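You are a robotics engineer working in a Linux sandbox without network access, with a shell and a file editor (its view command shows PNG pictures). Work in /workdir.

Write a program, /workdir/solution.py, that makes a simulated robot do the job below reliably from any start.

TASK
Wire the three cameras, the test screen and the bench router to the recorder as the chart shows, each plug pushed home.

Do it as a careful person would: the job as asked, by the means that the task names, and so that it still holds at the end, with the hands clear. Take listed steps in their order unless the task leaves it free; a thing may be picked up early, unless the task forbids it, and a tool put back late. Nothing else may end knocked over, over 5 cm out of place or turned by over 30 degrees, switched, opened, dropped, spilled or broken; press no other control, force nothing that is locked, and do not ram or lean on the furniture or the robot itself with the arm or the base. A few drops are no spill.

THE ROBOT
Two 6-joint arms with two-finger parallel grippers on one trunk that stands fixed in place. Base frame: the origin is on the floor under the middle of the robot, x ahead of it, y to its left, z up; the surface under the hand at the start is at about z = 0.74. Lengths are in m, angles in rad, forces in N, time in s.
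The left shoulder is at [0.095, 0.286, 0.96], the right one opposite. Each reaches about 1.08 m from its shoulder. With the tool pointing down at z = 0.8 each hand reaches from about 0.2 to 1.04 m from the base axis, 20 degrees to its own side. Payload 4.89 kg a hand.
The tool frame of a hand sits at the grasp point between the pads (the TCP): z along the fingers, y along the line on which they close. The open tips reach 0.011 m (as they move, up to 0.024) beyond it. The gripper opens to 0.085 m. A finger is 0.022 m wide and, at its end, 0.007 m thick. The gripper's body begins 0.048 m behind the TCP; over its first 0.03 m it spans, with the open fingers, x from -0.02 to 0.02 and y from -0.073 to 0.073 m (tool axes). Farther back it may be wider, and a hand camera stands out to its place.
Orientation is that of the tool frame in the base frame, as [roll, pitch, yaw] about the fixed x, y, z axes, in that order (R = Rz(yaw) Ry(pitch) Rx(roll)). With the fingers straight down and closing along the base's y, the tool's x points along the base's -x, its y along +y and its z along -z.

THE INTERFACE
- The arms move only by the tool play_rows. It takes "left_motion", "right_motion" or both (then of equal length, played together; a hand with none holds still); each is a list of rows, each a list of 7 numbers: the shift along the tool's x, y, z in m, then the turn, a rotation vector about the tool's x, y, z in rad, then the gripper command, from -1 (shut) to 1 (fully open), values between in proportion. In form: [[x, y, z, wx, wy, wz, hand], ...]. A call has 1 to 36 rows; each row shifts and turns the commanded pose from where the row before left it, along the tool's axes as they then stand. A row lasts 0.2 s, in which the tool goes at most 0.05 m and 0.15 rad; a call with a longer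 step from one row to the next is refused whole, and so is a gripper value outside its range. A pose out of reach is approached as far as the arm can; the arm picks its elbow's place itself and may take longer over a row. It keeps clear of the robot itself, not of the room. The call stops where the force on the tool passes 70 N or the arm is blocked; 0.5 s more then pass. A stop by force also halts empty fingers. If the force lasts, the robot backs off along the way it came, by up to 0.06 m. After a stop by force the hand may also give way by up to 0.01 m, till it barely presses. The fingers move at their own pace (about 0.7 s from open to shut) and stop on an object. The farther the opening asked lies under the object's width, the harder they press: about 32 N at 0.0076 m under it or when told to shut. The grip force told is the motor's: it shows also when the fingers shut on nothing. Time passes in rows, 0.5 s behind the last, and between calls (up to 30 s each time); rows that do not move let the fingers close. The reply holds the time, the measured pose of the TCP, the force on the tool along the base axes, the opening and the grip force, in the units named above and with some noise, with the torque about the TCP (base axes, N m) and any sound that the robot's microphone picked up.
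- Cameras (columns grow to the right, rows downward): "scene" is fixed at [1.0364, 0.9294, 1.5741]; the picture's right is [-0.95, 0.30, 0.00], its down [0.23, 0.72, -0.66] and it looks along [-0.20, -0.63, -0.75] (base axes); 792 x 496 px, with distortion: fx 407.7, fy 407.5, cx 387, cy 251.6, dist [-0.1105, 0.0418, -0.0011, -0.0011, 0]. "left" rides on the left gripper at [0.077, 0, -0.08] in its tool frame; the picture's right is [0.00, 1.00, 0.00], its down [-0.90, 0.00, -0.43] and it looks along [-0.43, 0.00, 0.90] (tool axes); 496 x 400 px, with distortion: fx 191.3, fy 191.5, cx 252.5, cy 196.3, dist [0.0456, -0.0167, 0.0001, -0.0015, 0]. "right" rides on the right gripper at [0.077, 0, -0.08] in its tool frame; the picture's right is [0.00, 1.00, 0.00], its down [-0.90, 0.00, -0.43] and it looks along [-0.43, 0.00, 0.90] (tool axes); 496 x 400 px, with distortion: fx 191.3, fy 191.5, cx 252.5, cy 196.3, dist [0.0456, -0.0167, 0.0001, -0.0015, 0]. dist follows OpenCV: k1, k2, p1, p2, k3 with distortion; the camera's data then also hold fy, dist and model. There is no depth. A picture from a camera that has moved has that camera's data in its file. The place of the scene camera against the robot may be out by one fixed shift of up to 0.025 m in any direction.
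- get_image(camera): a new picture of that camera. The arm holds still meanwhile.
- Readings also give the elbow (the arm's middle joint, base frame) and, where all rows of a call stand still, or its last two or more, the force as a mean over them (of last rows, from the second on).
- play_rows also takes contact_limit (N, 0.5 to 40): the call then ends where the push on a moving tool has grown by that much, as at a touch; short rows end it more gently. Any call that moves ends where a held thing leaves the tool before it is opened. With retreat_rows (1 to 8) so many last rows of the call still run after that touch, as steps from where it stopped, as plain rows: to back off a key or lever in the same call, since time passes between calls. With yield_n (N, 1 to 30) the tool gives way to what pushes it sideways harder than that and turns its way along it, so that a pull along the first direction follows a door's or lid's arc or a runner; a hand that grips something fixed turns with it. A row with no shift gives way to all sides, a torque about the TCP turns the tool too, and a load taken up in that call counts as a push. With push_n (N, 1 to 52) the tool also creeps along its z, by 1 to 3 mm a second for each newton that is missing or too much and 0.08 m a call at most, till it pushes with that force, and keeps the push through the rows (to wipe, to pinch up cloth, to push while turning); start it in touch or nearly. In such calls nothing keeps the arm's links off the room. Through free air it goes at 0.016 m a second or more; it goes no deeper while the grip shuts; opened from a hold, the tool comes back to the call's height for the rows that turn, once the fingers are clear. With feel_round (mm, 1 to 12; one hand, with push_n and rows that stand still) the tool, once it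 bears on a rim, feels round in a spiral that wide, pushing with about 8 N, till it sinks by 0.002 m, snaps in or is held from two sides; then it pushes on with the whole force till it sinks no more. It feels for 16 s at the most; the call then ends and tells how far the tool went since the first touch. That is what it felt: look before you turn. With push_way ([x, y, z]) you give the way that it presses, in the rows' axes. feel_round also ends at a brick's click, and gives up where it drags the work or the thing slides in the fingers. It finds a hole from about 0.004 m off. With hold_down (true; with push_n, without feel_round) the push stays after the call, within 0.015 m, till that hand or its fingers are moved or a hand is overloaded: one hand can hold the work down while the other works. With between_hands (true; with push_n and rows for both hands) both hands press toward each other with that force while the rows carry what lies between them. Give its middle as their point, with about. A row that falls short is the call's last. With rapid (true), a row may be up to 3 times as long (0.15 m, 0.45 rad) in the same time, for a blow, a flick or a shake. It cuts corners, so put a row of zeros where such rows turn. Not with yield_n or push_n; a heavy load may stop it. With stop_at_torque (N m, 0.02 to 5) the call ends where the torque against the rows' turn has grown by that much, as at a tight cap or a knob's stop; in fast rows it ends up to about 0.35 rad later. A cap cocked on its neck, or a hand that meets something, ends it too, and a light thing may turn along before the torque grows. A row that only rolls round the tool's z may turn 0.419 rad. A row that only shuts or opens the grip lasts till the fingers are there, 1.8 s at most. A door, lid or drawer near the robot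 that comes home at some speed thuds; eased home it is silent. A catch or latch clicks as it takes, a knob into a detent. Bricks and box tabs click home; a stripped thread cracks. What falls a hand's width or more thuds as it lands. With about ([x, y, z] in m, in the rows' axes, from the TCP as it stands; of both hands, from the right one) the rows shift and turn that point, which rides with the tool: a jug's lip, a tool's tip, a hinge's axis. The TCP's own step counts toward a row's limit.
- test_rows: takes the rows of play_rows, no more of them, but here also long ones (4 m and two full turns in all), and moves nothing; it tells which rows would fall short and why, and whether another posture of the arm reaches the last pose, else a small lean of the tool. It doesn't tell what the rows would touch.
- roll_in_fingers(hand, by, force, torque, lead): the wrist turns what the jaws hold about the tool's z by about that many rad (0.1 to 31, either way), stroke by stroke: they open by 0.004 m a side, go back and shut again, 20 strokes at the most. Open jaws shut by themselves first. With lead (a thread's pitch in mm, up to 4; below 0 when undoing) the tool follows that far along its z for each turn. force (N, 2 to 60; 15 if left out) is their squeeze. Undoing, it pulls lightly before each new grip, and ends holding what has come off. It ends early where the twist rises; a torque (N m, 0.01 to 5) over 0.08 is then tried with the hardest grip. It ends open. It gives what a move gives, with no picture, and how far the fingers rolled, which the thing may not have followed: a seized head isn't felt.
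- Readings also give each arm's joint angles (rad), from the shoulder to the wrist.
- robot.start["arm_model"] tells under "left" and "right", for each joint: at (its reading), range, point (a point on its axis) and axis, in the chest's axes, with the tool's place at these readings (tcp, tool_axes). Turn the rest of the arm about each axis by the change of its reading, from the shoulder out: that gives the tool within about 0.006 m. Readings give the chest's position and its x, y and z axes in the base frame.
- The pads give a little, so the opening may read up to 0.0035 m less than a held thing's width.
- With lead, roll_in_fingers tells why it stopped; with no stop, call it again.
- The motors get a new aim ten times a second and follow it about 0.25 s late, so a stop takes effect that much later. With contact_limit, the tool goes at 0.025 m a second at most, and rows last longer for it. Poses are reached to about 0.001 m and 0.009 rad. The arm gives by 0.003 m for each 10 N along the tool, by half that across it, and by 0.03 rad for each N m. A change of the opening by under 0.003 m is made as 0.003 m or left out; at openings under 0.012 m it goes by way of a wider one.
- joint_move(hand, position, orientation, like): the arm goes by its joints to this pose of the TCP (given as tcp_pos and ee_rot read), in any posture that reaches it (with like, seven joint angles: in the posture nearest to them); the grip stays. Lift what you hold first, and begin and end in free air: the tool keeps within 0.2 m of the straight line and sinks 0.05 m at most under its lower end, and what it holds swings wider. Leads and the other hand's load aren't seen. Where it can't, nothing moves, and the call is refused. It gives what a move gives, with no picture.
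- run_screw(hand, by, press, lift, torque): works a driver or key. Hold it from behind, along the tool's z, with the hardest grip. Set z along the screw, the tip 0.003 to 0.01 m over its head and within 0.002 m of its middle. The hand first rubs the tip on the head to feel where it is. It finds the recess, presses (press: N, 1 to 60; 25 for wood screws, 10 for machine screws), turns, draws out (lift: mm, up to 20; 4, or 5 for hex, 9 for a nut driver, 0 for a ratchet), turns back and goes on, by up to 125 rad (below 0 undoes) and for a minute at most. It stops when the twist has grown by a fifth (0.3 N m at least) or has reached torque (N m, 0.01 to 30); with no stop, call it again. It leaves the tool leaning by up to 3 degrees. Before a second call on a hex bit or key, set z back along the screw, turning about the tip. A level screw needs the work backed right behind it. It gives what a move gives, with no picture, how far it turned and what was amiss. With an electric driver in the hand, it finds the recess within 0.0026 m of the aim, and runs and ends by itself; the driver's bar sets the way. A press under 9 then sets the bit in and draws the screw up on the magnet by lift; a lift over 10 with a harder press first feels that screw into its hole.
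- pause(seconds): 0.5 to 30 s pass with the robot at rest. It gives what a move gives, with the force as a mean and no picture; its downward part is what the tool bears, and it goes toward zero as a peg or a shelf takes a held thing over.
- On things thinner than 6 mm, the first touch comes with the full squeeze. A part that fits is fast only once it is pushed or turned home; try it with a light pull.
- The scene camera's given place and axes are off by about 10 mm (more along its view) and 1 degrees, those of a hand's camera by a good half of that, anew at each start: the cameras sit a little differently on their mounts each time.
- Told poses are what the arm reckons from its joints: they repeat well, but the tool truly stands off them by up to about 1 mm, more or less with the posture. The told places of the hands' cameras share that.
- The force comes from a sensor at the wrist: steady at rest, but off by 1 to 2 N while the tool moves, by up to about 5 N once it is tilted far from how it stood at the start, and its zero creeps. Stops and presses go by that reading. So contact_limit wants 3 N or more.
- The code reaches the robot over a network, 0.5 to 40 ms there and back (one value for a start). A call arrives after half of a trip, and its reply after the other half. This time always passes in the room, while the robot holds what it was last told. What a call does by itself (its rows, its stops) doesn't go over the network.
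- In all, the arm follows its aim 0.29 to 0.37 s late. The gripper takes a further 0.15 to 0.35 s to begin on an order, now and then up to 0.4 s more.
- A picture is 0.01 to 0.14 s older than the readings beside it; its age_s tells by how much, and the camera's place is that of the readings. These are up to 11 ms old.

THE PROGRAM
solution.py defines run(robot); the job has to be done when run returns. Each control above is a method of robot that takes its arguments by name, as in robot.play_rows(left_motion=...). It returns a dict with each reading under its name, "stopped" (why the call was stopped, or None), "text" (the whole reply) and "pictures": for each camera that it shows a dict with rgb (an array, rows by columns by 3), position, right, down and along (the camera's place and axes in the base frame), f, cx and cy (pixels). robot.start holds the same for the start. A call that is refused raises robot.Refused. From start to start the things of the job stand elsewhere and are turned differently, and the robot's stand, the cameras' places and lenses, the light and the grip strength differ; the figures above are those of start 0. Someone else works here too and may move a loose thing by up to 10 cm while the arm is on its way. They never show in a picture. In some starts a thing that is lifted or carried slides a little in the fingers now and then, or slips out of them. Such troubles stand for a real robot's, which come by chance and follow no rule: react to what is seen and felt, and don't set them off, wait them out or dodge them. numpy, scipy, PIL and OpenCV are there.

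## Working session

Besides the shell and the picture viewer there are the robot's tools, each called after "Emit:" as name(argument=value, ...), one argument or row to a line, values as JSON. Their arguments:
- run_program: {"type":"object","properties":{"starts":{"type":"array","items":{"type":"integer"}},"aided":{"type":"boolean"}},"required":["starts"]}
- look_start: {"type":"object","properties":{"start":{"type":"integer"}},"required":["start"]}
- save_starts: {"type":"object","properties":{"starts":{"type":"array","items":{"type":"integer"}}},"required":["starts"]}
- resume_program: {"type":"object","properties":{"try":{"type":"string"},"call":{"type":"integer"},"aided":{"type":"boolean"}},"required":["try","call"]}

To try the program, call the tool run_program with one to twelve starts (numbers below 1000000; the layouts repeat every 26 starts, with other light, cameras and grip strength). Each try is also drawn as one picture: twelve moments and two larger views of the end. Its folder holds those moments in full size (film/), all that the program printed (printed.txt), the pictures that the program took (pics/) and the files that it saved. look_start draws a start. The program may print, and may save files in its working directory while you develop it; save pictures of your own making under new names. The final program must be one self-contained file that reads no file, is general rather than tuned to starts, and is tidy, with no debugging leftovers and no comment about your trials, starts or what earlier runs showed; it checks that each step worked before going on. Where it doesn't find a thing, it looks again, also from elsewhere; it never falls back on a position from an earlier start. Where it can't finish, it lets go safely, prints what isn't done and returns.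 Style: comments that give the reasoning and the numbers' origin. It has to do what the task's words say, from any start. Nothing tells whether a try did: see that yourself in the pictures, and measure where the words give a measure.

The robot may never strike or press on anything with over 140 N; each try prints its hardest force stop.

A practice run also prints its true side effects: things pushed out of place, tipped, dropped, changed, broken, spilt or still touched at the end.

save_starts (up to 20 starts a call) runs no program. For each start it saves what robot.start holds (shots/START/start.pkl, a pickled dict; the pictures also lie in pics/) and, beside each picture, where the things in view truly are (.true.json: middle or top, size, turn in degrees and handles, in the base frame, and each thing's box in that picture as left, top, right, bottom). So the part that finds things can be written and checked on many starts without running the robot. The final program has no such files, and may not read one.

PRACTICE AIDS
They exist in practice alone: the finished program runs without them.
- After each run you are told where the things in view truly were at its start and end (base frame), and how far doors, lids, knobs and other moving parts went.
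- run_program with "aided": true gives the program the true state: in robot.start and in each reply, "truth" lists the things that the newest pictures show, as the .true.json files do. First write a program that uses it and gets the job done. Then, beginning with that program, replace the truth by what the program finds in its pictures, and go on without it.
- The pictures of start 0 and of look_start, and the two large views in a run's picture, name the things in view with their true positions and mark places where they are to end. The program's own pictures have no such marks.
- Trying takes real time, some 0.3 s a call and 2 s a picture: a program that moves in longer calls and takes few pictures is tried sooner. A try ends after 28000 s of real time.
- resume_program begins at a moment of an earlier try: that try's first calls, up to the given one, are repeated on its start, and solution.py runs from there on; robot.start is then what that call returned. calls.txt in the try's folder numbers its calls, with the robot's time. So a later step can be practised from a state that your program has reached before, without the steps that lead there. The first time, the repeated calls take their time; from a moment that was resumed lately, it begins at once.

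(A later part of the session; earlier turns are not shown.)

```bash
cd /workdir; sed -n 420,860p solution.py
```

```text
        hole = (0.0075, 0.003) if kind == "black" else (0.0065, 0.0045)
        rim = (abs(x) < 0.01175) & (abs(z) < 0.0076) & ((abs(x) > hole[0]) | (abs(z) > hole[1]))
    more = int(search / cell)
    grid = plane_grid(centre, level(0), UP, np.arange(-30 - more, 31 + more) * cell,
                      np.arange(-20 - more, 21 + more) * cell)
    pixels = view.pixels(grid)
    if sample(view.clear, pixels[more:-more, more:-more]).min() < 0.5:
        return None
    patch = sample(view.grey if kind == "black" else view.tint[kind], pixels)
    softness = 0.8 * np.linalg.norm(sight) / view.K[0, 0] / cell
    match = cv2.matchTemplate(patch, blur(rim.astype(np.float32), softness), cv2.TM_CCOEFF_NORMED)
    row, col = np.unravel_index(match.argmax(), match.shape)
    if match[row, col] < 0.75 or not (0 < row < 2 * more and 0 < col < 2 * more):
        return None
    shift = [col - more + summit(*match[row, col - 1:col + 2]), 0,
             row - more + summit(*match[row - 1:row + 2, col])]
    return view.pixels(centre + np.array(shift) * cell)


def adjust(views, arm, mount, sockets, search):
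    """Bundle adjustment: the sockets' places and the camera's seat on its mount that best
    explain where the sockets show. Returns both, and how often each socket was seen."""
    kinds = [kind for kind, _ in SOCKETS.values()]
    nominal = np.array([(x, 0.0, SOCKET_HEIGHT) for _, x in SOCKETS.values()])
    sightings = []
    for view in views:
        view.place(arm.axes, arm.origin, mount)
        seen = {k: see_socket(view, kinds[k], centre, search) for k, centre in enumerate(sockets)}
        seen = {k: pixel for k, pixel in seen.items() if pixel is not None}
        if seen:
            sightings.append((view, list(seen), np.array(list(seen.values()))))

    def misfit(q):
        places = q[9:].reshape(-1, 3)
        row = nominal @ turned("Z", q[8]).T + [q[6], q[7], 0]
        # In standard deviations: the mount's stated error, 2 mm for a socket against the
        # row's drawing, 0.3 pixels for a sighting.
        parts = [q[:3] / 0.006, q[3:6] / 0.01, (places - row).ravel() / 0.002]
        for view, which, pixels in sightings:
            view.place(arm.axes, arm.origin, q[:6])
            parts.append((view.pixels(places[which]) - pixels).ravel() / 0.3)
        return np.concatenate(parts)

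    q = least_squares(misfit, np.r_[mount, 0, 0, 0, sockets.ravel()], loss="soft_l1", x_scale=0.001).x
    counts = np.bincount([k for _, which, _ in sightings for k in which], minlength=len(kinds))
    return q[:6], q[9:].reshape(-1, 3), counts


# -------------------------------------------------------------------- reading the chart

def find_links(view):
    """The ends of the chart's three yellow lines, top row and left end first, or None.
    The hand's camera sees the chart upside down."""
    tint = blur(view.tint["yellow"], 0.6) / (blur(view.grey, 3) + 0.1)
    labels, _ = ndimage.label(cv2.morphologyEx(tint, cv2.MORPH_TOPHAT, np.ones((15, 1))) > 0.15, np.ones((3, 3)))
    lines = []
    for k, (rows, cols) in enumerate(ndimage.find_objects(labels)):
        if cols.stop - cols.start > max(35, 3 * (rows.stop - rows.start)):
            v, u = np.nonzero(labels == k + 1)
            ends = np.array([u.max(), u.min()])
            lines.append(np.c_[ends, np.polyval(np.polyfit(u, v, 1), ends)])
    for a, b, c in itertools.combinations(sorted(lines, key=lambda line: -line[:, 1].sum()), 3):
        length, spacing = np.linalg.norm(b[1] - b[0]), np.linalg.norm(a - c, axis=1).max() / 2
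        if abs(a - 2 * b + c).max() < 0.1 * length and 0.15 < spacing / length < 0.5:
            return np.array([a, b, c])
    return None


# The digits 1, 2 and 3 of a bold sans-serif type, as strokes in a box of 50 x 80.
DIGITS = ([(4, 16), (26, 0), (26, 80), (0, 80), (50, 80)],
          [(2, 16), (12, 2), (36, 2), (48, 14), (46, 32), (10, 62), (0, 80), (50, 80)],
          [(2, 14), (14, 1), (36, 1), (47, 12), (44, 30), (22, 38), (46, 47), (50, 66), (38, 79), (12, 79), (0, 66)])


def likeness(patch, strokes):
    """The best match of a digit, of any likely size and sharpness, within the patch."""
    drawn = cv2.polylines(np.zeros((120, 110), np.float32), [np.int32(strokes) + [30, 20]], False, 1, 16)
    shapes = (blur(cv2.resize(drawn, (width, height), interpolation=cv2.INTER_AREA), softness)
              for width, height, softness in itertools.product((38, 43, 48), (36, 40, 44, 48), (1.5, 3.0)))
    return max(cv2.matchTemplate(patch - blur(patch, 4), shape - blur(shape, 4), cv2.TM_CCOEFF_NORMED).max()
               for shape in shapes)


def chart_digits(view):
    """How much the label at the right end of each camera's line ends like 1, 2 and 3, as
    a 3 x 3 table; zeros if the chart does not show. The labels are white on black."""
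    links, table = find_links(view), np.zeros((3, 3))
    if links is None:
        return table
    down, lines = (links[2, 1] - links[0, 1]) / 2, np.linspace(-0.55, 0.55, 66)
    for row, (left, right) in enumerate(links):
        along = np.linspace(0.1, 1.4, 260)
        band = sample(view.grey, plane_grid(right, right - left, down, along, lines[13:53]))
        # The label ends at the white of the card, which is wider than any letter's stroke.
        broad = np.percentile(ndimage.grey_opening(band, (1, 13)), 12, axis=0)
        end = along[100 + np.argmax(broad[100:] > np.percentile(band[:, :100], [5, 98]).mean())]
        patch = sample(view.grey, plane_grid(right, right - left, down, end * np.linspace(0.62, 0.96, 68), lines))
        table[row] = [likeness(patch, strokes) for strokes in DIGITS]
    return table


# -------------------------------------------------------------------- finding the leads

class Plug(namedtuple("Plug", "kind p heading pitch roll socket sure", defaults=(0.0, 0.0, None, True))):
    """A plug by the middle of its body; pitch is positive with the nose down. It is not
    sure if it was only inferred from where its cord ends."""

    @property
    def size(self):
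        return KINDS[self.kind]

    @property
    def half(self):
        return np.array(self.size[:3]) / 2

    @property
    def R(self):
        return turned("ZYX", self.heading, self.pitch, self.roll)

    def along(self, x):
        return self.p + np.multiply.outer(x, self.R[:, 0])

    @property
    def tail(self):
        return self.along(-self.half[0] - SLEEVE)

    @property
    def tip(self):
        return self.along(self.half[0] + self.size.nose)

    def gap(self, points):
        """Distance from each point to the body, negative inside it."""
        return box_gap(abs((points - self.p) @ self.R) - self.half)


class Lead(namedtuple("Lead", "plug other cord doubt margin", defaults=(0.0, np.inf))):
    """Two plugs and the line of the cord from the first to the second. doubt tells how
    badly that fits the pictures, margin how much worse any other pairing would fit."""

    def reversed(self):
        return self._replace(plug=self.other, other=self.plug, cord=self.cord[::-1])


def read_colours(view):
    """Give the view, for each kind, how much every pixel looks like such a lead (share)
    and whether that tells anything (telling): black shows only against the bare table."""
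    rows, cols = view.grey.shape
    u, v = np.meshgrid(np.arange(0, cols, 4) + 1.5, np.arange(0, rows, 4) + 1.5)
    spots = view.on_plane(np.stack([u, v], -1), 0.0)
    x, y = spots[..., 0], spots[..., 1]
    room = np.minimum.reduce([y - TABLE_FRONT, 0.1 - y, TABLE_RIGHT - x, x + 0.7])
    for height in (0.0, 0.03, 0.06):
        room = np.minimum(room, device_gap(spots + (view.p - spots) * height / view.p[2]))
    bare = (cv2.resize(room, (cols, rows)) > 0.004) & (view.clear > 0)
    if bare.sum() > 2000:
        view.balance(np.median(view.rgb[bare], 0))
    r, g, b = np.moveaxis(blur(view.colour, 0.6), 2, 0)
    yellow = ramp((np.minimum(r, 1.2 * g) - b) / (r + 0.2), 0.10, 0.40)
    blue = ramp((b - r) / (b + 0.2), 0.10, 0.33)
    # Black is what is much darker than the table, whose own brightness is what is left
    # when dark things are wiped out. A blurred cord is paler, but too thin for a shadow.
    light = np.maximum(np.maximum(r, g), b)
    near, wide = (cv2.morphologyEx(light, cv2.MORPH_CLOSE, shape) for shape in (disc(9), np.ones((45, 45))))
    shade = cv2.resize(0.55 + 0.65 * ramp(device_gap(spots), 0, 0.05), (cols, rows))
    black = np.maximum(ramp(light / np.clip(wide, 0.3, shade), 0.8, 0.35), ramp(light / np.maximum(near, 0.3), 0.88, 0.6))
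    black *= 1 - np.maximum(yellow, blue)
    view.share = {"yellow": yellow, "blue": blue, "black": black.astype(np.float32)}
    view.telling = {"yellow": view.clear, "blue": view.clear, "black": bare.astype(np.float32)}
    return view


def colour_along(view, kind, points):
    """How much of the kind's colour the view shows at those of the points that it sees."""
    pixels = view.pixels(points)
    clear = sample(view.clear, pixels)
    return clear @ sample(cv2.dilate(view.share[kind], disc(3)), pixels) / max(clear.sum(), 1)


class Space:
    """The space over the strip in 2 mm cells. A cell is filled with a colour as far as
    all the views that see it show that colour there."""
    CELL = 0.002
    CORNER = np.array([-0.56, -0.274, 0.0])
    SHAPE = (600, 144, 42)

    def __init__(self, views):
        nx, ny, nz = self.SHAPE
        self.filled = {kind: np.zeros(self.SHAPE, np.float32) for kind in KINDS}
        self.seen = {kind: np.zeros(self.SHAPE, np.uint8) for kind in KINDS}
        # The projection is smooth: work it out for every sixth cell and interpolate.
        xs, ys = ((np.arange(-1, n // 6 + 1) * 6 + 2.5) * self.CELL for n in (nx, ny))
        layers = []
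        for view in views:
            shares = np.dstack([view.share[kind] for kind in KINDS])
            # A lead of another colour in the way is no sign that the cell is empty.
            hidden = np.clip(shares.sum(2, keepdims=True) - shares, 0, 1)
            unlike = (1 - shares) * (1 - 0.4 * hidden) * view.clear[..., None]
            layers.append((view, unlike, np.dstack([view.telling[kind] for kind in KINDS] + [view.clear])))
        for k in range(nz):
            grid = plane_grid(self.CORNER + k * self.CELL * UP, level(0), INWARD, xs, ys)
            doubt, weight = np.zeros((ny, nx, 3), np.float32), np.zeros((ny, nx, 4), np.float32)
            for view, unlike, telling in layers:
                sharp = ramp(np.linalg.norm(grid - view.p, axis=-1), 0.48, 0.36)
                coarse = np.dstack([np.clip(view.pixels(grid), -999, 1999), sharp]).astype(np.float32)
                fine = cv2.resize(coarse, None, fx=6, fy=6)[6:-6, 6:-6]
                pixels, sharp = np.ascontiguousarray(fine[..., :2]), fine[..., 2:]
                weight += cv2.remap(telling, pixels, None, cv2.INTER_LINEAR) * sharp
                doubt += cv2.remap(unlike, pixels, None, cv2.INTER_LINEAR) ** 2 * sharp
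            for n, kind in enumerate(KINDS):
                seen = (weight[..., n] > 0.3) * (1 + (weight[..., 3] > 1.3))
                filled = 1 - np.sqrt(doubt[..., n] / np.maximum(weight[..., n], 0.3))
                self.filled[kind][:, :, k], self.seen[kind][:, :, k] = (filled * (seen > 0)).clip(0).T, seen.T

    def at(self, grid, points, order=1):
        return ndimage.map_coordinates(grid, np.moveaxis((points - self.CORNER) / self.CELL, -1, 0), order=order)

    def occupancy(self, seat):
        """How clearly a plug's sleeve stands out from a socket, 0 to 1."""
        across = np.linspace(-0.003, 0.003, 5)
        offsets = np.array(list(itertools.product((-0.004, 0, 0.004, 0.008), across, across)))
        return self.at(self.filled[seat.kind], seat.tail + offsets @ seat.R.T).reshape(4, -1).max(1).mean()


def outline(plug, view):
    """Points round the plug's body as the view sees it, in the plug's axes, with their
    pixels and outward directions: the hull of the corners, widened by the rounding."""
    rounding = plug.size.rounding
    corners = np.array(list(itertools.product((-1, 1), repeat=3))) * (plug.half - rounding)
    R = plug.R
    eye = (view.p - plug.p) @ R
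    hull = cv2.convexHull(view.pixels(plug.p + corners @ R.T).astype(np.float32), returnPoints=False).ravel()
    points, normals = [], []
    for a, b in zip(corners[hull], corners[np.roll(hull, 1)]):
        normal = unit(np.cross(b - a, a - eye))
        normal *= np.sign(normal @ a)
        line = np.linspace(a, b, int(np.linalg.norm(b - a) / 0.002) + 2) + rounding * normal
        points.append(line)
        normals.append(np.tile(normal, (len(line), 1)))
    points, normals = np.vstack(points), np.vstack(normals)
    # Leave out where the sleeve, of the same colour, crosses the outline.
    sleeve = np.outer(-plug.half[0] - np.linspace(0.002, 0.016, 6), [1, 0, 0])
    apart = np.linalg.norm(np.cross(unit(points - eye)[:, None], sleeve - eye), axis=-1).min(1)
    points, normals = points[apart > 0.0048], normals[apart > 0.0048]
    pixels = view.pixels(plug.p + points @ R.T)
    return points, pixels, unit(view.pixels(plug.p + (points + 0.001 * normals) @ R.T) - pixels)


def find_edges(plug, view, reach):
    """Where the plug's colour ends along each outward direction, within reach (m), and
    at how many places that could have been seen."""
    points, pixels, outward = outline(plug, view)
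    scale = view.K[0, 0] / max((plug.p - view.p) @ view.R[:, 2], 0.03)
    steps = np.arange(-int(2 * reach * scale) - 2, int(2 * reach * scale) + 3) / 2

    def profile(image, offsets):
        return sample(image, pixels[:, None] + outward[:, None] * offsets[..., None])

    tint, share = blur(view.tint[plug.kind], 0.6), view.share[plug.kind]
    drop = profile(tint, steps - 0.7) - profile(tint, steps + 0.7)
    # Of the places where it drops fastest, take the one with the least colour beyond.
    score = (drop * (drop == ndimage.maximum_filter1d(drop, 3))
             * profile(share, steps - 1.5) * (1.3 - profile(share, steps + 2.5)))
    best = np.argmax(score[:, 1:-1], 1) + 1
    a, b, c = (drop[np.arange(len(best)), best + k] for k in (-1, 0, 1))
    offset = (steps[best] + np.clip(summit(a, b, c), -1, 1) / 2)[:, None]
    tells = profile(view.telling[plug.kind], offset + [-1.5, 2]).min(1) > 0.5
    good = tells & (b > 0.05) & (b >= np.maximum(a, c)) & (profile(share, offset - 1.5)[:, 0] > 0.3)
    return points[good], (pixels + outward * offset)[good], outward[good], tells.sum()


def fit_plug(plug, views, reaches=(0.005, 0.003, 0.002)):
    """Refine a plug's pose on its outlines. Returns it and the share of them that fits."""
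    views = [view for view in views if np.linalg.norm(view.p - plug.p) < 0.42
             and sample(view.clear, view.pixels(plug.p[None]))[0] > 0.5]
    for reach in reaches:
        edges = [(view, *find_edges(plug, view, reach)) for view in views]
        if sum(len(edge[1]) for edge in edges) < 15:
            return plug, 0.0
        start = np.r_[plug.p, plug[2:5]]

        def misfit(q):
            R = turned("ZYX", *q[3:])
            off = np.concatenate([((view.pixels(q[:3] + points @ R.T) - found) * outward).sum(1)
                                  for view, points, found, outward, _ in edges])
            # Stray edges count little. Where the views say little the plug lies level
            # on the table, and it is never in it.
            raised = q[2] - plug.half[2] - 0.012 * abs(q[4])
            return np.r_[np.arctan(off), (q - start)[:3] / 0.01, q[4] / 0.08, q[5] / 0.05,
                         np.arctan(raised / 0.001), min(raised, 0) / 0.0003]

        result = least_squares(misfit, start, x_scale=[0.001] * 3 + [0.05] * 3, max_nfev=12)
        plug = Plug(plug.kind, result.x[:3], *result.x[3:], plug.socket)
    return plug, (abs(result.fun[:-7]) < 0.8).sum() / max(sum(edge[-1] for edge in edges), 1)


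def fullness(space, kind, centres, heading):
    """How far the colour fills a level plug's body at each centre, and the space round it."""
    half = KINDS[kind].width / 2
    core = itertools.product(np.linspace(-0.011, 0.011, 5), (0.003 - half, half - 0.003), (-0.003, 0.003))
    shell = [*itertools.product((-0.01, 0, 0.01), (-half - 0.004, half + 0.004), [0.002]),
             *itertools.product((-0.019, 0.019), (0.001 - half, half - 0.001), [0.002])]
    return [space.at(space.filled[kind], centres[:, None] + np.array(list(points)) @ turned("Z", heading).T).mean(1)
            for points in (core, shell)]


def find_plugs(space, views, kind, seated):
    """Loose plugs of a kind as (quality, plug): lumps of the colour thicker than a cord."""
    solid = (space.filled[kind] > 0.55) & (space.seen[kind] == 2)
    labels, _ = ndimage.label(ndimage.uniform_filter(solid.astype(np.float32), 5) > 0.8)
    headings = np.arange(0, np.pi, np.pi / 18)
    found = []
    for k, box in enumerate(ndimage.find_objects(labels)):
        cells = (np.argwhere(labels[box] == k + 1) + [s.start for s in box]) * space.CELL + space.CORNER
        cells = cells[(device_gap(cells) > 0.005) & (cells[:, 2] > 0.005)]
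        for plug in seated:
            cells = cells[plug.gap(cells) > 0.005]
        for _ in range(3):                       # plugs that touch make one lump
            if len(cells) < 8:
                break
            some = cells[::len(cells) // 400 + 1]
            core, shell = np.moveaxis([fullness(space, kind, some, heading) for heading in headings], 1, 0)
            h, c = np.unravel_index(np.argmax(core - 0.5 * shell - 3 * some[:, 2]), core.shape)
            rough = Plug(kind, some[c], headings[h])
            plug, quality = fit_plug(rough, views)
            quality *= fullness(space, kind, plug.p[None], plug.heading)[0][0]
            if quality > 0.3 and device_gap(plug.p) > plug.half[1] - 0.002:
                found.append((quality, plug))
            cells = cells[np.minimum(plug.gap(cells), rough.gap(cells)) > 0.002]
    plugs = []
    for quality, plug in sorted(found, key=lambda item: -item[0]):
        spine = plug.along(np.linspace(-0.01, 0.01, 5))
        if all(other.gap(spine).min() > 0.002 for other in seated + [other for _, other in plugs]):
            plugs.append((quality, plug))
    return plugs


def either_way(space, plug):
    """The plug with its sleeve behind; both ways round if colour shows at both its ends."""
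    sleeve = np.array(list(itertools.product((0.018, 0.021, 0.023), (-0.002, 0, 0.002), (0, 0.002))))
    ways = plug, Plug(plug.kind, plug.p, plug.heading + np.pi, -plug.pitch, -plug.roll)
    shown = [space.at(space.filled[plug.kind], way.p + sleeve * [-1, 1, 1] @ way.R.T).mean() for way in ways]
    return [(way, max(shown) - value) for way, value in zip(ways, shown) if value > max(shown) - 0.25]


CORD_STEP = 0.005
CLEAR_MARGIN = 10.0            # what the whole of a well seen cord costs


def trace(space, plug, others):
    """Follow a plug's cord by a beam search for the smooth line, as long as a cord, that
    keeps to the colour. Returns (cost, points) for each of the other plugs at which it
    can end, and under None for the best line that ends anywhere."""
    filled, seen = space.filled[plug.kind], space.seen[plug.kind]
    bends = np.array([*itertools.product((-0.4, -0.2, -0.08, 0, 0.08, 0.2, 0.4), (-0.25, -0.1, 0, 0.1, 0.25)),
                      *itertools.product((-0.4, 0, 0.4), (-0.5, 0.5)), (-0.7, 0), (0.7, 0)])
    points, (heading, climb, cost) = plug.tail[None], np.array([[plug.heading + np.pi], [plug.pitch], [0.0]])
    history, ends = [(points, np.zeros(1, int))], {}
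    steps = round(CORD_LENGTH / CORD_STEP)

    def path(index):
        line = []
        for layer, parents in reversed(history):
            line.append(layer[index])
            index = parents[index]
        return np.array(line[::-1])

    for n in range(1, steps + 7):
        parents = np.repeat(np.arange(len(cost)), len(bends))
        points, (aside, upward) = points[parents], np.tile(bends.T, len(cost))
        steepest = np.arcsin(np.clip((CORD_RADIUS - points[:, 2]) / CORD_STEP, -0.99, 0.99))
        climb = np.clip(climb[parents] + upward, steepest, 1.43)       # the table bears it
        heading = heading[parents] + aside / np.cos(climb)
        way = np.c_[np.cos(heading) * np.cos(climb), np.sin(heading) * np.cos(climb), np.sin(climb)]
        points = points + CORD_STEP * way
        unlike = np.where(space.at(seen, points, 0) > 0, 1 - space.at(filled, points), 0.55)
        cost = (cost[:, None] + 7 * (bends ** 2).sum(1)).ravel() + 2 * unlike ** 2 + 2 * points[:, 2]
        order = np.argsort(cost)[:30000]
        cell = np.c_[points[order] / 0.002, way[order] / [0.18, 0.18, 0.25]]
        _, first = np.unique(np.round(cell).astype(np.int64) @ (1000 ** np.arange(6)), return_index=True)
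        order = order[np.sort(first)]
        # Keep only so many in each 12 mm block, lest one cord crowd out a crossing one.
        block = np.floor(points[order] / 0.012).astype(np.int64) @ (1000 ** np.arange(3))
        by_block = np.argsort(block, kind="stable")
        rank = np.arange(len(block)) - np.searchsorted(block[by_block], block[by_block])
        keep = order[np.sort(by_block[rank < 100])][:1200]
        points, heading, climb, cost, way = (values[keep] for values in (points, heading, climb, cost, way))
        history.append((points, parents[keep]))
        for key, other in others.items() if n > steps - 8 else ():
            axis, gap = other.R[:, 0], other.tail - points
            beyond = np.clip(gap @ axis, -CORD_STEP, CORD_STEP)
            miss = np.linalg.norm(gap - np.outer(beyond, axis), axis=1)
            total = (cost * steps / n + (miss / 0.003) ** 2 + 8 * (1 - way @ axis)
                     + ((n * CORD_STEP + beyond - CORD_LENGTH) / 0.005) ** 2)
            best = total.argmin()
            if miss[best] < 0.012 and total[best] < ends.get(key, [np.inf])[0]:
                ends[key] = total[best], path(best)
        if n == steps:
            ends[None] = cost[0], path(0)
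    return ends


def possible_leads(space, views, kind, seated):
    """Every way to join two plugs of a kind by a cord, by the numbers of those plugs."""
    ends = [(k, plug, 0.0) for k, plug in enumerate(seated)]
    loose = find_plugs(space, views, kind, seated)[:2 * KINDS[kind].leads - len(seated) + 2]
    for k, (quality, plug) in enumerate(loose, len(seated)):
        ends += [(k, way, 15 * (1 - quality + lack)) for way, lack in either_way(space, plug)]
    traces = [trace(space, plug, {j: other for j, (m, other, _) in enumerate(ends) if m != k})
              for k, plug, _ in ends]
    found = []
    for (k, plug, doubt), traced in zip(ends, traces):
        cost, cord = traced[None]                # a plug must be at its end, though none showed
        way = unit(cord[-1] - cord[-3])
        hidden = Plug(kind, cord[-1] + 0.025 * way + 0.003 * UP, np.arctan2(way[1], way[0]), sure=False)
        found.append(({k}, Lead(plug, hidden, cord, cost + doubt + 30 + 60 * ramp(cord[-1, 2], 0.02, 0.04))))
        for j, (m, other, lack) in enumerate(ends):
            if j in traced:
                found.append(({k, m}, Lead(plug, other, traced[j][1], traced[j][0] + doubt + lack)))
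            elif m > k:                          # lost on the way: half a cord from each end
                halves = cord[:len(cord) // 2], traces[j][None][1][len(cord) // 2::-1]
                apart = np.linalg.norm(halves[0][-1] - halves[1][0])
                found.append(({k, m}, Lead(plug, other, np.vstack(halves), 70 + apart / CORD_STEP + doubt + lack)))
    return {frozenset(key): lead for key, lead in sorted(found, key=lambda item: -item[1].doubt)}


def find_leads(space, views, kind, seated):
    """The leads of a kind, given its seated plugs: of all the possible ones, the set that
    best accounts for the colour seen. Where none makes up the number, one lead fewer."""
    options = possible_leads(space, views, kind, seated)
    cells = np.argwhere((space.filled[kind] > 0.75) & (space.seen[kind] == 2)) * space.CELL + space.CORNER
    cells = cells[device_gap(cells) > 0.012]
    covers = {key: (cKDTree(lead.cord).query(cells)[0] < 0.007) | (lead.plug.gap(cells) < 0.005)
              | (lead.other.gap(cells) < 0.005) for key, lead in options.items()}
    for count in range(KINDS[kind].leads, 0, -1):
        totals = {}
        for choice in itertools.combinations(options, count):
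            used = frozenset().union(*choice)
            plugs = [plug for key in choice for plug in options[key][:2]]
            if (len(used) == sum(map(len, choice)) and used >= set(range(len(seated)))
                    and all(a.gap(b.p) > 0.002 for a, b in itertools.permutations(plugs, 2) if not b.sure)):
                # A 5 mm step of cord fills some 15 cells.
```

```bash
cd /workdir; sed -n 860,1240p solution.py
```

```text
                # A 5 mm step of cord fills some 15 cells.
                left_over = (~np.any([covers[key] for key in choice], 0)).sum() / 15
                totals[choice] = left_over + sum(options[key].doubt for key in choice)
        if totals:
            best = min(totals, key=totals.get)
            rivals = [[total for choice, total in totals.items()
                       if any(len(other) == 2 and len(other & key) == 1 for other in choice)] for key in best]
            return [options[key]._replace(margin=min(others, default=np.inf) - totals[best])
                    for key, others in zip(best, rivals)]
    return []


# ------------------------------------------------------------------------------ planning

# A grasp's plug is the one taken or, for a hold on the cord, where that plug would lie
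# if the cord ran straight from the fingers. Its use is "push", "shift" or "cord".
Grasp = namedtuple("Grasp", "pose opening plug use cost")
Move = namedtuple("Move", "lead goal grasp cost")    # bring lead.plug to where goal lies
TILTS = (5, 15, 25, 32, 38, 43)                      # degrees; more tilt gives more reach
FLOOR = 0.0015                                       # the fingertips' height beside a plug


def hand_gap(points, pose, opening):
    """Distance from each point to the hand, with the space between its fingers."""
    x, y, z = ((points - pose.p) @ pose.R).T
    depth, _, outer = finger_outline(z, opening)
    parts = [(abs(x) - depth, abs(y) - outer, z - FINGER_END),
             (abs(x + 0.030) - 0.030, abs(y) - 0.018, abs(z + 0.105) - 0.024),    # cable block
             (abs(x - 0.051) - 0.051, abs(y) - 0.030, abs(z + 0.100) - 0.022)]    # camera
    return box_gap(np.moveaxis(parts, 1, 2)).min(0)


def device_skin():
    """Points 6 mm apart on the fronts and the tops of the devices."""
    points = []
    for box in DEVICES[:-1]:
        xs, ys, zs = (np.linspace(a, b, int((b - a) / 0.006) + 2) for a, b in box.reshape(3, 2))
        points += [*itertools.product(xs, ys[:1], zs), *itertools.product(xs, ys[:6], zs[-1:])]
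        if box[4] == 0:                          # the steel foot that it is screwed down by
            points += itertools.product(xs.mean() + np.array([-0.009, 0, 0.009]), (-0.019, -0.01), [0.003])
    return np.array(points)


DEVICE_SKIN = device_skin()


def room_at(pose, opening):
    """Distance from the hand, and from the wrist's links, to the devices and the chart."""
    near = DEVICE_SKIN[abs(DEVICE_SKIN[:, 0] - pose.p[0]) < 0.17]
    wrist = device_gap(pose.p - 0.24 * pose.R[:, 2]) - 0.09
    return hand_gap(near, pose, opening).min(initial=wrist)


def lead_points(leads):
    """Points along the cords and, a cord's radius deep, in the upper edges of the plugs."""
    points = [np.zeros((0, 3))]
    for lead in leads:
        lying = lead.cord[:, 2:] < 2 * CORD_RADIUS
        points.append(np.where(lying, lead.cord * [1, 1, 0] + CORD_RADIUS * UP, lead.cord))
        for plug in lead[:2]:
            edges = np.array(list(itertools.product(np.linspace(-1, 1, 5), (-1, 1), [1]))) * (plug.half - CORD_RADIUS)
            points += [plug.p + edges @ plug.R.T, np.linspace(plug.tail, plug.tip, 8)]
    return np.vstack(points)


def grasp_pose(point, heading, tilt, lean, opening, floor):
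    """The pose that has the pads' low corners on either side of the point, and the
    lower fingertip (8 mm thick there) at the height floor."""
    pose = Pose(point, heading, tilt, lean)
    upward = turned("ZX", heading, lean)[:, 2]
    corner = floor + (opening / 2 + 0.008) * abs(np.sin(lean))
    return pose.moved(upward * (corner - point[2]) / upward[2] - pose.R @ [FINGER_HALF, 0, FINGER_END])


def lift_of(plug):
    """How high the plug's underside is over the table, beyond a millimetre of error."""
    return max(plug.p[2] - plug.half[2] - 0.001, 0.0)


def plug_grasp(plug, tilt, lean=0, play=0.010, raised=0.0):
    """The fingers on the sides of the body, slanting back over the cord: they end 5 mm
    short of its front, and the hand stays clear of the device that it goes into."""
    # Only pads that lie flat on most of the body bear the push into a socket.
    square = tilt >= 15 and not lean and not raised and abs(plug.pitch) < 0.2 and plug.sure
    cost = abs(tilt - 25) / 80 if square else abs(tilt - 10) / 80 + (lean / 22) ** 2 + 8 * raised * (tilt + 10)
    tilt, lean, opening = np.radians(tilt), np.radians(lean), plug.size.width + play
    floor = max(lift_of(plug), raised) + FLOOR
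    pose = grasp_pose(plug.along(plug.half[0] - 0.031 + 0.012 * tilt), near_facing(plug.heading), tilt, lean, opening, floor)
    return Grasp(pose, opening, plug, "push" if square else "shift", cost + 50 * (0.01 - play) + 2 * (not plug.sure))


def cord_grasp(lead, k, turn, tilt):
    """The fingers on the cord's point k, turned off its line by so many degrees."""
    way = lead.cord[k - 2] - lead.cord[k + 2]
    heading, turn, point = np.arctan2(way[1], way[0]), np.radians(turn), lead.cord[k]
    opening = 0.014 + 0.012 * abs(np.sin(turn))
    pose = grasp_pose(point - 0.006 * level(heading + turn), near_facing(heading + turn), np.radians(tilt),
                      0.0, opening, max(point[2] - 0.008, 0.0))
    raised = max(point[2] - 0.008, 0.0) + lead.plug.half[2] - point[2]
    plug = Plug(lead.plug.kind, point + (0.025 + k * CORD_STEP) * level(heading) + raised * UP, heading)
    cost = 0.9 + 9 * k * CORD_STEP + abs(np.sin(turn)) + tilt / 150 + 0.1 * (np.cos(turn) < 0)
    return Grasp(pose, opening, plug, "cord", cost)


def all_grasps(lead):
    size = lead.plug.size
    if lead.plug.sure or table_margin(lead.plug.p) > 0:
        for tilt, lean, play, raised in itertools.product(TILTS, (0, -9, 9, -17, 17), (0.010, 0.006), (0.0, 0.004)):
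            # Leaning lifts one fingertip, which has to stay 3 mm under the plug's upper edge.
            # An upright finger may ride up the rounded edge even then, so it is a last resort.
            under = size.height - FLOOR - raised - (size.width + 0.013) * np.sin(np.radians(abs(lean)))
            if under > 0.003:
                grasp = plug_grasp(lead.plug, tilt, lean, play, raised)
                yield grasp._replace(cost=grasp.cost + 3.0 * (tilt < 15 and under < 0.005))
    spots = [k for k in range(3, len(lead.cord) - 14, 2) if table_margin(lead.cord[k]) > 0.006]
    for option in itertools.product(spots, (0, -20, 20, -40, 40, 180, 150, 210), (5, 25, 40)):
        yield cord_grasp(lead, *option)


def clear_grasps(arm, grasps, others, failures):
    """The best of the grasps that keep clear of the devices and of the other leads'
    points. What has failed nearby counts against them."""
    found = []
    for grasp in sorted(grasps, key=lambda option: option.cost):
        if sum(other.cost < grasp.cost for other in found if other.use == grasp.use) >= 10:
            continue
        near = others[abs(others - grasp.pose.p).max(1) < 0.17]
        # A cord on the table at most gets nudged; one in the air could catch on the hand.
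        margin = CORD_RADIUS + 0.004 * ramp(near[:, 2], 0.012, 0.02) + 0.001 * (grasp.use == "cord")
        foreign = (hand_gap(near, grasp.pose, grasp.opening) - margin).min(initial=1)
        if foreign < 0 or arm.spare_reach(grasp.pose) < 0.004:
            continue
        room = room_at(grasp.pose, grasp.opening)
        if room > 0.002:
            failed = sum(np.linalg.norm(other.pose.p - grasp.pose.p) < 0.015 for other in failures if other.use == grasp.use)
            cost = grasp.cost + 0.4 * ramp(foreign, 0.005, 0) + 0.4 * ramp(room, 0.008, 0.002) + 1.5 * failed ** 2
            found.append(grasp._replace(cost=cost))
    return sorted(found, key=lambda option: option.cost)


def carried(pose, plug, goal):
    """Where the hand that took the plug at this pose has to be for it to lie at the goal."""
    turn = near_facing(goal.heading) - near_facing(plug.heading)
    there = Pose(goal.p, pose.heading + turn, pose.tilt + (plug.pitch if goal.socket else 0), pose.lean)
    return there.moved(there.R @ ((pose.p - plug.p) @ pose.R))


def draped(lead, goal):
    """How the lead will lie once its plug is at the goal, and its slack; None if the
    cord does not reach. The cord is so stiff that a loose far end is pulled or pushed
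    to keep 0.31 m from the first bend, and it lies much like a Bezier curve."""
    other = lead.other
    if other.socket is None:
        knee = goal.along(-0.06) * [1, 1, 0]
        reach = 0.31 - (0.025 * ramp(other.p[1], -0.15, -0.05) if goal.socket else 0)
        way = unit(other.tail - knee)
        shift = min(reach - np.linalg.norm(other.tail - knee), 0.1)
        way = unit(way + other.R[:, 0])
        heading = np.arctan2(way[1], way[0])
        other = Plug(other.kind, other.p + shift * level(heading), other.heading if goal.socket else heading)
    t = np.linspace(0, 1, 48)[:, None]
    handles = np.linspace(0.02, 0.22, 11)[:, None, None]
    curves = ((1 - t) ** 2 * (1 + 2 * t) * goal.tail + t ** 2 * (3 - 2 * t) * other.tail
              - 3 * handles * t * (1 - t) * ((1 - t) * goal.R[:, 0] + t * other.R[:, 0]))
    lengths = np.linalg.norm(np.diff(curves, axis=1), axis=2).sum(1)
    if lengths[1] > CORD_LENGTH - 0.01 and other.socket:
        return None, 0.0
    cord = curves[np.argmin(abs(lengths - CORD_LENGTH))]
    cord[:, 2] = CORD_RADIUS + sum(end.p[2] * ramp(np.linalg.norm(cord - end.tail, axis=1), 0.14, 0.03)
                                   for end in (goal, other) if end.socket)
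    return Lead(goal, other, cord), max(CORD_LENGTH - lengths[2], 0)


def serves(arm, grasp, goal):
    """Whether this grasp can bring the plug to the goal."""
    if goal.socket and grasp.use != "push":
        return False
    if grasp.use == "cord" and table_margin(goal.p) < 0.07:      # too inexact for the edge
        return False
    there = carried(grasp.pose, grasp.plug, goal)
    return arm.spare_reach(there) > 0.004 and (bool(goal.socket) or room_at(there, grasp.opening) > 0.004)


def side_of(kind):
    """The cameras stand to the recorder's left, the screen and the router to its right."""
    return -1 if kind == "yellow" else 1


def is_inner(lead):
    """Whether lead.plug is the end for the recorder."""
    if lead.other.socket:
        return lead.other.socket not in RECORDER
    return side_of(lead.plug.kind) * (lead.other.p[0] - lead.plug.p[0]) > 0


def loose_ends(leads):
    """Each loose plug as its lead, with that plug first."""
    return [end for lead in leads for end in (lead, lead.reversed()) if end.plug.socket is None]


def fixed_points(lead):
    """Those of the lead's points that no later move can take out of the way: all of them
    once both ends are in, else the 0.14 m that stand out from the socket."""
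    points, seated = lead_points([lead]), [plug for plug in lead[:2] if plug.socket]
    if len(seated) == 1:
        return points[np.linalg.norm(points - seated[0].tip, axis=1) < 0.14]
    return points if seated else points[:0]


def burial(plug, points, margin):
    """About how many extra moves it takes because these points lie in the way of a plug.
    The higher a point, the wider and the farther back is the hand that has to pass it."""
    points = points[abs(points - plug.p).max(1) < 0.12]
    if not len(points):
        return 0.0
    (x, y, _), z = ((points - plug.p) @ turned("Z", plug.heading)).T, points[:, 2]
    beside = box_gap(np.c_[abs(x + 0.006 + 0.4 * z) - 0.016 - 0.3 * z,
                           abs(y) - plug.half[1] - 0.6 * np.maximum(z - 0.02, 0)]).min()
    return 1.3 * ramp(beside, 0.02 + margin, 0.012) + 1.2 * ramp(beside, 0.004 + margin, -0.002)


def hooks(end, other):
    """The x of those of the other lead's seated plugs under whose raised cords this lead
    has gone past its own socket. Carried back over one, it would wind itself round it."""
    own = [SOCKETS[name][1] for name in RECORDER if SOCKETS[name][0] == end.plug.kind][-1]
    low = end.cord[(end.cord[:, 1] > -0.13) & (end.cord[:, 2] < 0.02), 0]
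    return [x for x in (SOCKETS[plug.socket][1] for plug in other[:2] if plug.socket)
            if is_inner(end) and (end.plug.p[0] - x) * (x - own) > 0 and (abs(low - x) < 0.006).any()]


def touching(lead, others):
    """How many of the other leads this one crosses or touches."""
    points = cKDTree(lead_points([lead]))
    return sum(points.query(lead_points([other]))[0].min() < 0.008 for other in others)


def resting_places(lead):
    """Places to lay lead.plug down, along the row and clear of devices and table edge."""
    plug = lead.plug
    sense = side_of(plug.kind) * (-1 if is_inner(lead) else 1)
    for dx, y in itertools.product((-0.08, -0.04, 0, 0.04, 0.08, 0.13, 0.18, 0.24), (-0.085, -0.113, -0.141, -0.17)):
        spot = np.array([min(plug.p[0] + sense * dx, TABLE_RIGHT - 0.05), y, plug.half[2]])
        if np.linalg.norm(spot - plug.p) > 0.025:
            yield Plug(plug.kind, spot, np.pi * (sense < 0))


class Planner:
    """Picks the next move: a plug into a socket, or to a freer place. Costs are counted
    in moves: those that a move adds, less those that it spares later on."""

    def __init__(self, arm, leads, seats, chart):
        self.arm, self.leads, self.seats, self.chart = arm, leads, seats, chart
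        self.free = set(SOCKETS) - {plug.socket for lead in leads for plug in lead[:2]}

    def waiting(self, side):
        return sum(side_of(SOCKETS[name][0]) == side for name in self.free.intersection(RECORDER))

    def urgency(self, end):
        """A device's end can wait: plugging in the recorder's ends will drag it elsewhere."""
        return 0.3 if not is_inner(end) and self.waiting(side_of(end.plug.kind)) else 1.0

    def sockets_for(self, end):
        """The seats that the plug may go to, each with a cost for being out of turn. The
        recorder's sockets come first, from its two ends toward its middle; then the devices
        from the recorder outward. So no cord has to double back round a seated one."""
        kind, side = end.plug.kind, side_of(end.plug.kind)
        if end.other.socket:
            names = {self.chart[end.other.socket]}
        else:
            names = {name for name in RECORDER if SOCKETS[name][0] == kind and is_inner(end)}
        options = []
        for name in sorted(names & self.free):
            inner = name in RECORDER
            passed = sum((other in RECORDER) == inner and side_of(SOCKETS[other][0]) == side
                         and (SOCKETS[other][1] - SOCKETS[name][1]) * (side if inner else -side) > 0 for other in self.free)
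            cost = passed * (0.3 if name == "SCREEN" else 6.0)
            if not inner:
                cost += 3.0 * self.waiting(side) + 0.5 * self.waiting(-side) + 20 * self.mix_up(end)
            options.append((self.seats[name], cost))
        return options

    def mix_up(self, end):
        """The risk, 0 to 1, that the plug belongs to another cord of the same colour."""
        alike = sum(other.plug.kind == "yellow" for other in loose_ends(self.leads))
        return ramp(end.margin, CLEAR_MARGIN, CLEAR_MARGIN / 2) if end.plug.kind == "yellow" and alike > 1 else 0.0

    def own_trouble(self, end):
        """About how many extra moves it takes because of where this loose plug lies."""
        plug = end.plug
        x, y, _ = plug.p
        # The open hand needs 60 mm beside a plug, and its back more.
        needed = 0.06 * abs(np.cos(plug.heading)) - 0.07 * np.sin(plug.heading)
        trouble = self.urgency(end) * (1.3 * ramp(-y - needed, 0.015, -0.005) + 3 * self.mix_up(end))
        trouble += 2.0 * ramp(-y, 0.035, 0.02) + 3.0 * ramp(table_margin(plug.p), 0.03, -0.03)
        trouble += 2.0 * ramp(self.arm.spare_reach(plug_grasp(plug, 38).pose), 0.02, 0.0)
        if is_inner(end):                        # its cord would lie under the other side's leads
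            trouble += 25 * max(x - 0.14 if plug.kind == "yellow" else 0.085 - x, 0)
        return trouble

    def hindrance(self, ends, lead, margin):
        """About how many extra moves the lead causes for these loose ends of other leads."""
        points, fixed = lead_points([lead]), fixed_points(lead)
        total = 0.0
        for end in ends:
            x, y, _ = end.plug.p
            total += self.urgency(end) * burial(end.plug, points, margin) + 1.5 * burial(end.plug, fixed, margin)
            # A plug at a device's foot has to be fetched by its cord, which takes room.
            total += 2.0 * ramp(y, -0.035, -0.02) * any(plug.socket and abs(plug.p[0] - x) < 0.14 for plug in lead[:2])
            total += 2.5 * len(hooks(end, lead))
        return total

    def trouble(self, lead, others, margin):
        """The extra moves that this lead needs, and causes for the others."""
        own = loose_ends([lead])
        return (sum(map(self.own_trouble, own)) + self.hindrance(loose_ends(others), lead, margin)
                + sum(self.hindrance(own, other, margin) for other in others))

    def shift_cost(self, end, others, shifted):
        """The cost of laying this plug elsewhere; it grows when that was done before. Two
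        loose cords that are wound round each other drag each other back, and pulling does
        not part them till one is plugged in."""
        plug, cost = end.plug, 2.0
        alike = [other.plug for other in loose_ends(others) if other.plug.kind == plug.kind]
        wound = touching(end, [other for other in others if len(loose_ends([other])) == 2])
        for place in shifted:
            if place.kind == plug.kind and np.linalg.norm(place.p - plug.p) < 0.06:
                cost += 1.0
            elif (place.kind == plug.kind and np.cos(place.heading - plug.heading) > 0
                  and all(np.linalg.norm(place.p - other.p) > 0.03 for other in alike)):
                cost += 10.0 if wound else 1.0
        return cost

    def best_move(self, failures, shifted):
        """The best move, or None. failures are the grasps that have failed, shifted the
        places where plugs have been laid since one last went in."""
        best = Move(None, None, None, np.inf)
        for lead in self.leads:
            others = [other for other in self.leads if other is not lead]
            for end in loose_ends([lead]):
                best = self.improve(best, end, others, failures, shifted)
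        return best if best.lead else None

    def improve(self, best, end, others, failures, shifted):
        """The best move of this loose plug, if that is better than the best so far."""
        arm, plug, points = self.arm, end.plug, lead_points(others)
        grasps = clear_grasps(arm, all_grasps(end), points, failures)
        sockets = self.sockets_for(end)
        effort = self.shift_cost(end, others, shifted)
        places = [(goal, effort + np.linalg.norm(goal.p - plug.p)) for goal in resting_places(end)]

        def unready(options):
            return self.urgency(end) * all(grasp.use != "push" or grasp.cost > 2 for grasp in options)

        before, tangled = self.trouble(end, others, 0.004) + unready(grasps), touching(end, others)
        for goal, cost in sockets + places:
            after, slack = draped(end, goal)
            if not after or table_margin(after.other.p) < min(table_margin(end.other.p), 0.015) - 0.002:
                continue
            change = self.trouble(after, others, 0.006 + 0.1 * slack) - before
            # Much slack throws the cord about, unless both its ends are fast.
            cost += 0 if goal.socket and end.other.socket else 4 * ramp(slack, 0.05, 0.25)
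            # A cord that is pushed along sweeps aside the ones that it touches.
            cost += 15 * tangled * max((after.other.p - end.other.p) @ end.other.R[:, 0], 0)
            cost += 8 * sum((goal.p[0] - x) * (plug.p[0] - x) < 0 for other in others for x in hooks(end, other))
            grasp = cost + change < best.cost and next((g for g in grasps if serves(arm, g, goal)), None)
            if not grasp:
                continue
            if not goal.socket:
                change += unready(clear_grasps(arm, [plug_grasp(goal, tilt) for tilt in TILTS], points, []))
                cost += 6.0 * ramp(change, -0.7, -0.3)       # a shift that frees nothing comes last
            best = min(best, Move(end, goal, grasp, cost + change + grasp.cost), key=lambda move: move.cost)
        return best


# ------------------------------------------------------------------------------ the job

CAMERA_ON_HAND = np.array([0.077, 0.0, -0.08])
CARRY_HEIGHT = 0.088           # of the TCP: what it holds then passes over seated plugs
CLEAR_HEIGHT = 0.155           # of the TCP: the fingertips then pass over any cord
SNAG = 7.0                     # N; the force reading wanders by up to 5 N as the hand turns
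TOUCH = 4.0                    # N; on a short straight way it wanders by 2 N
```

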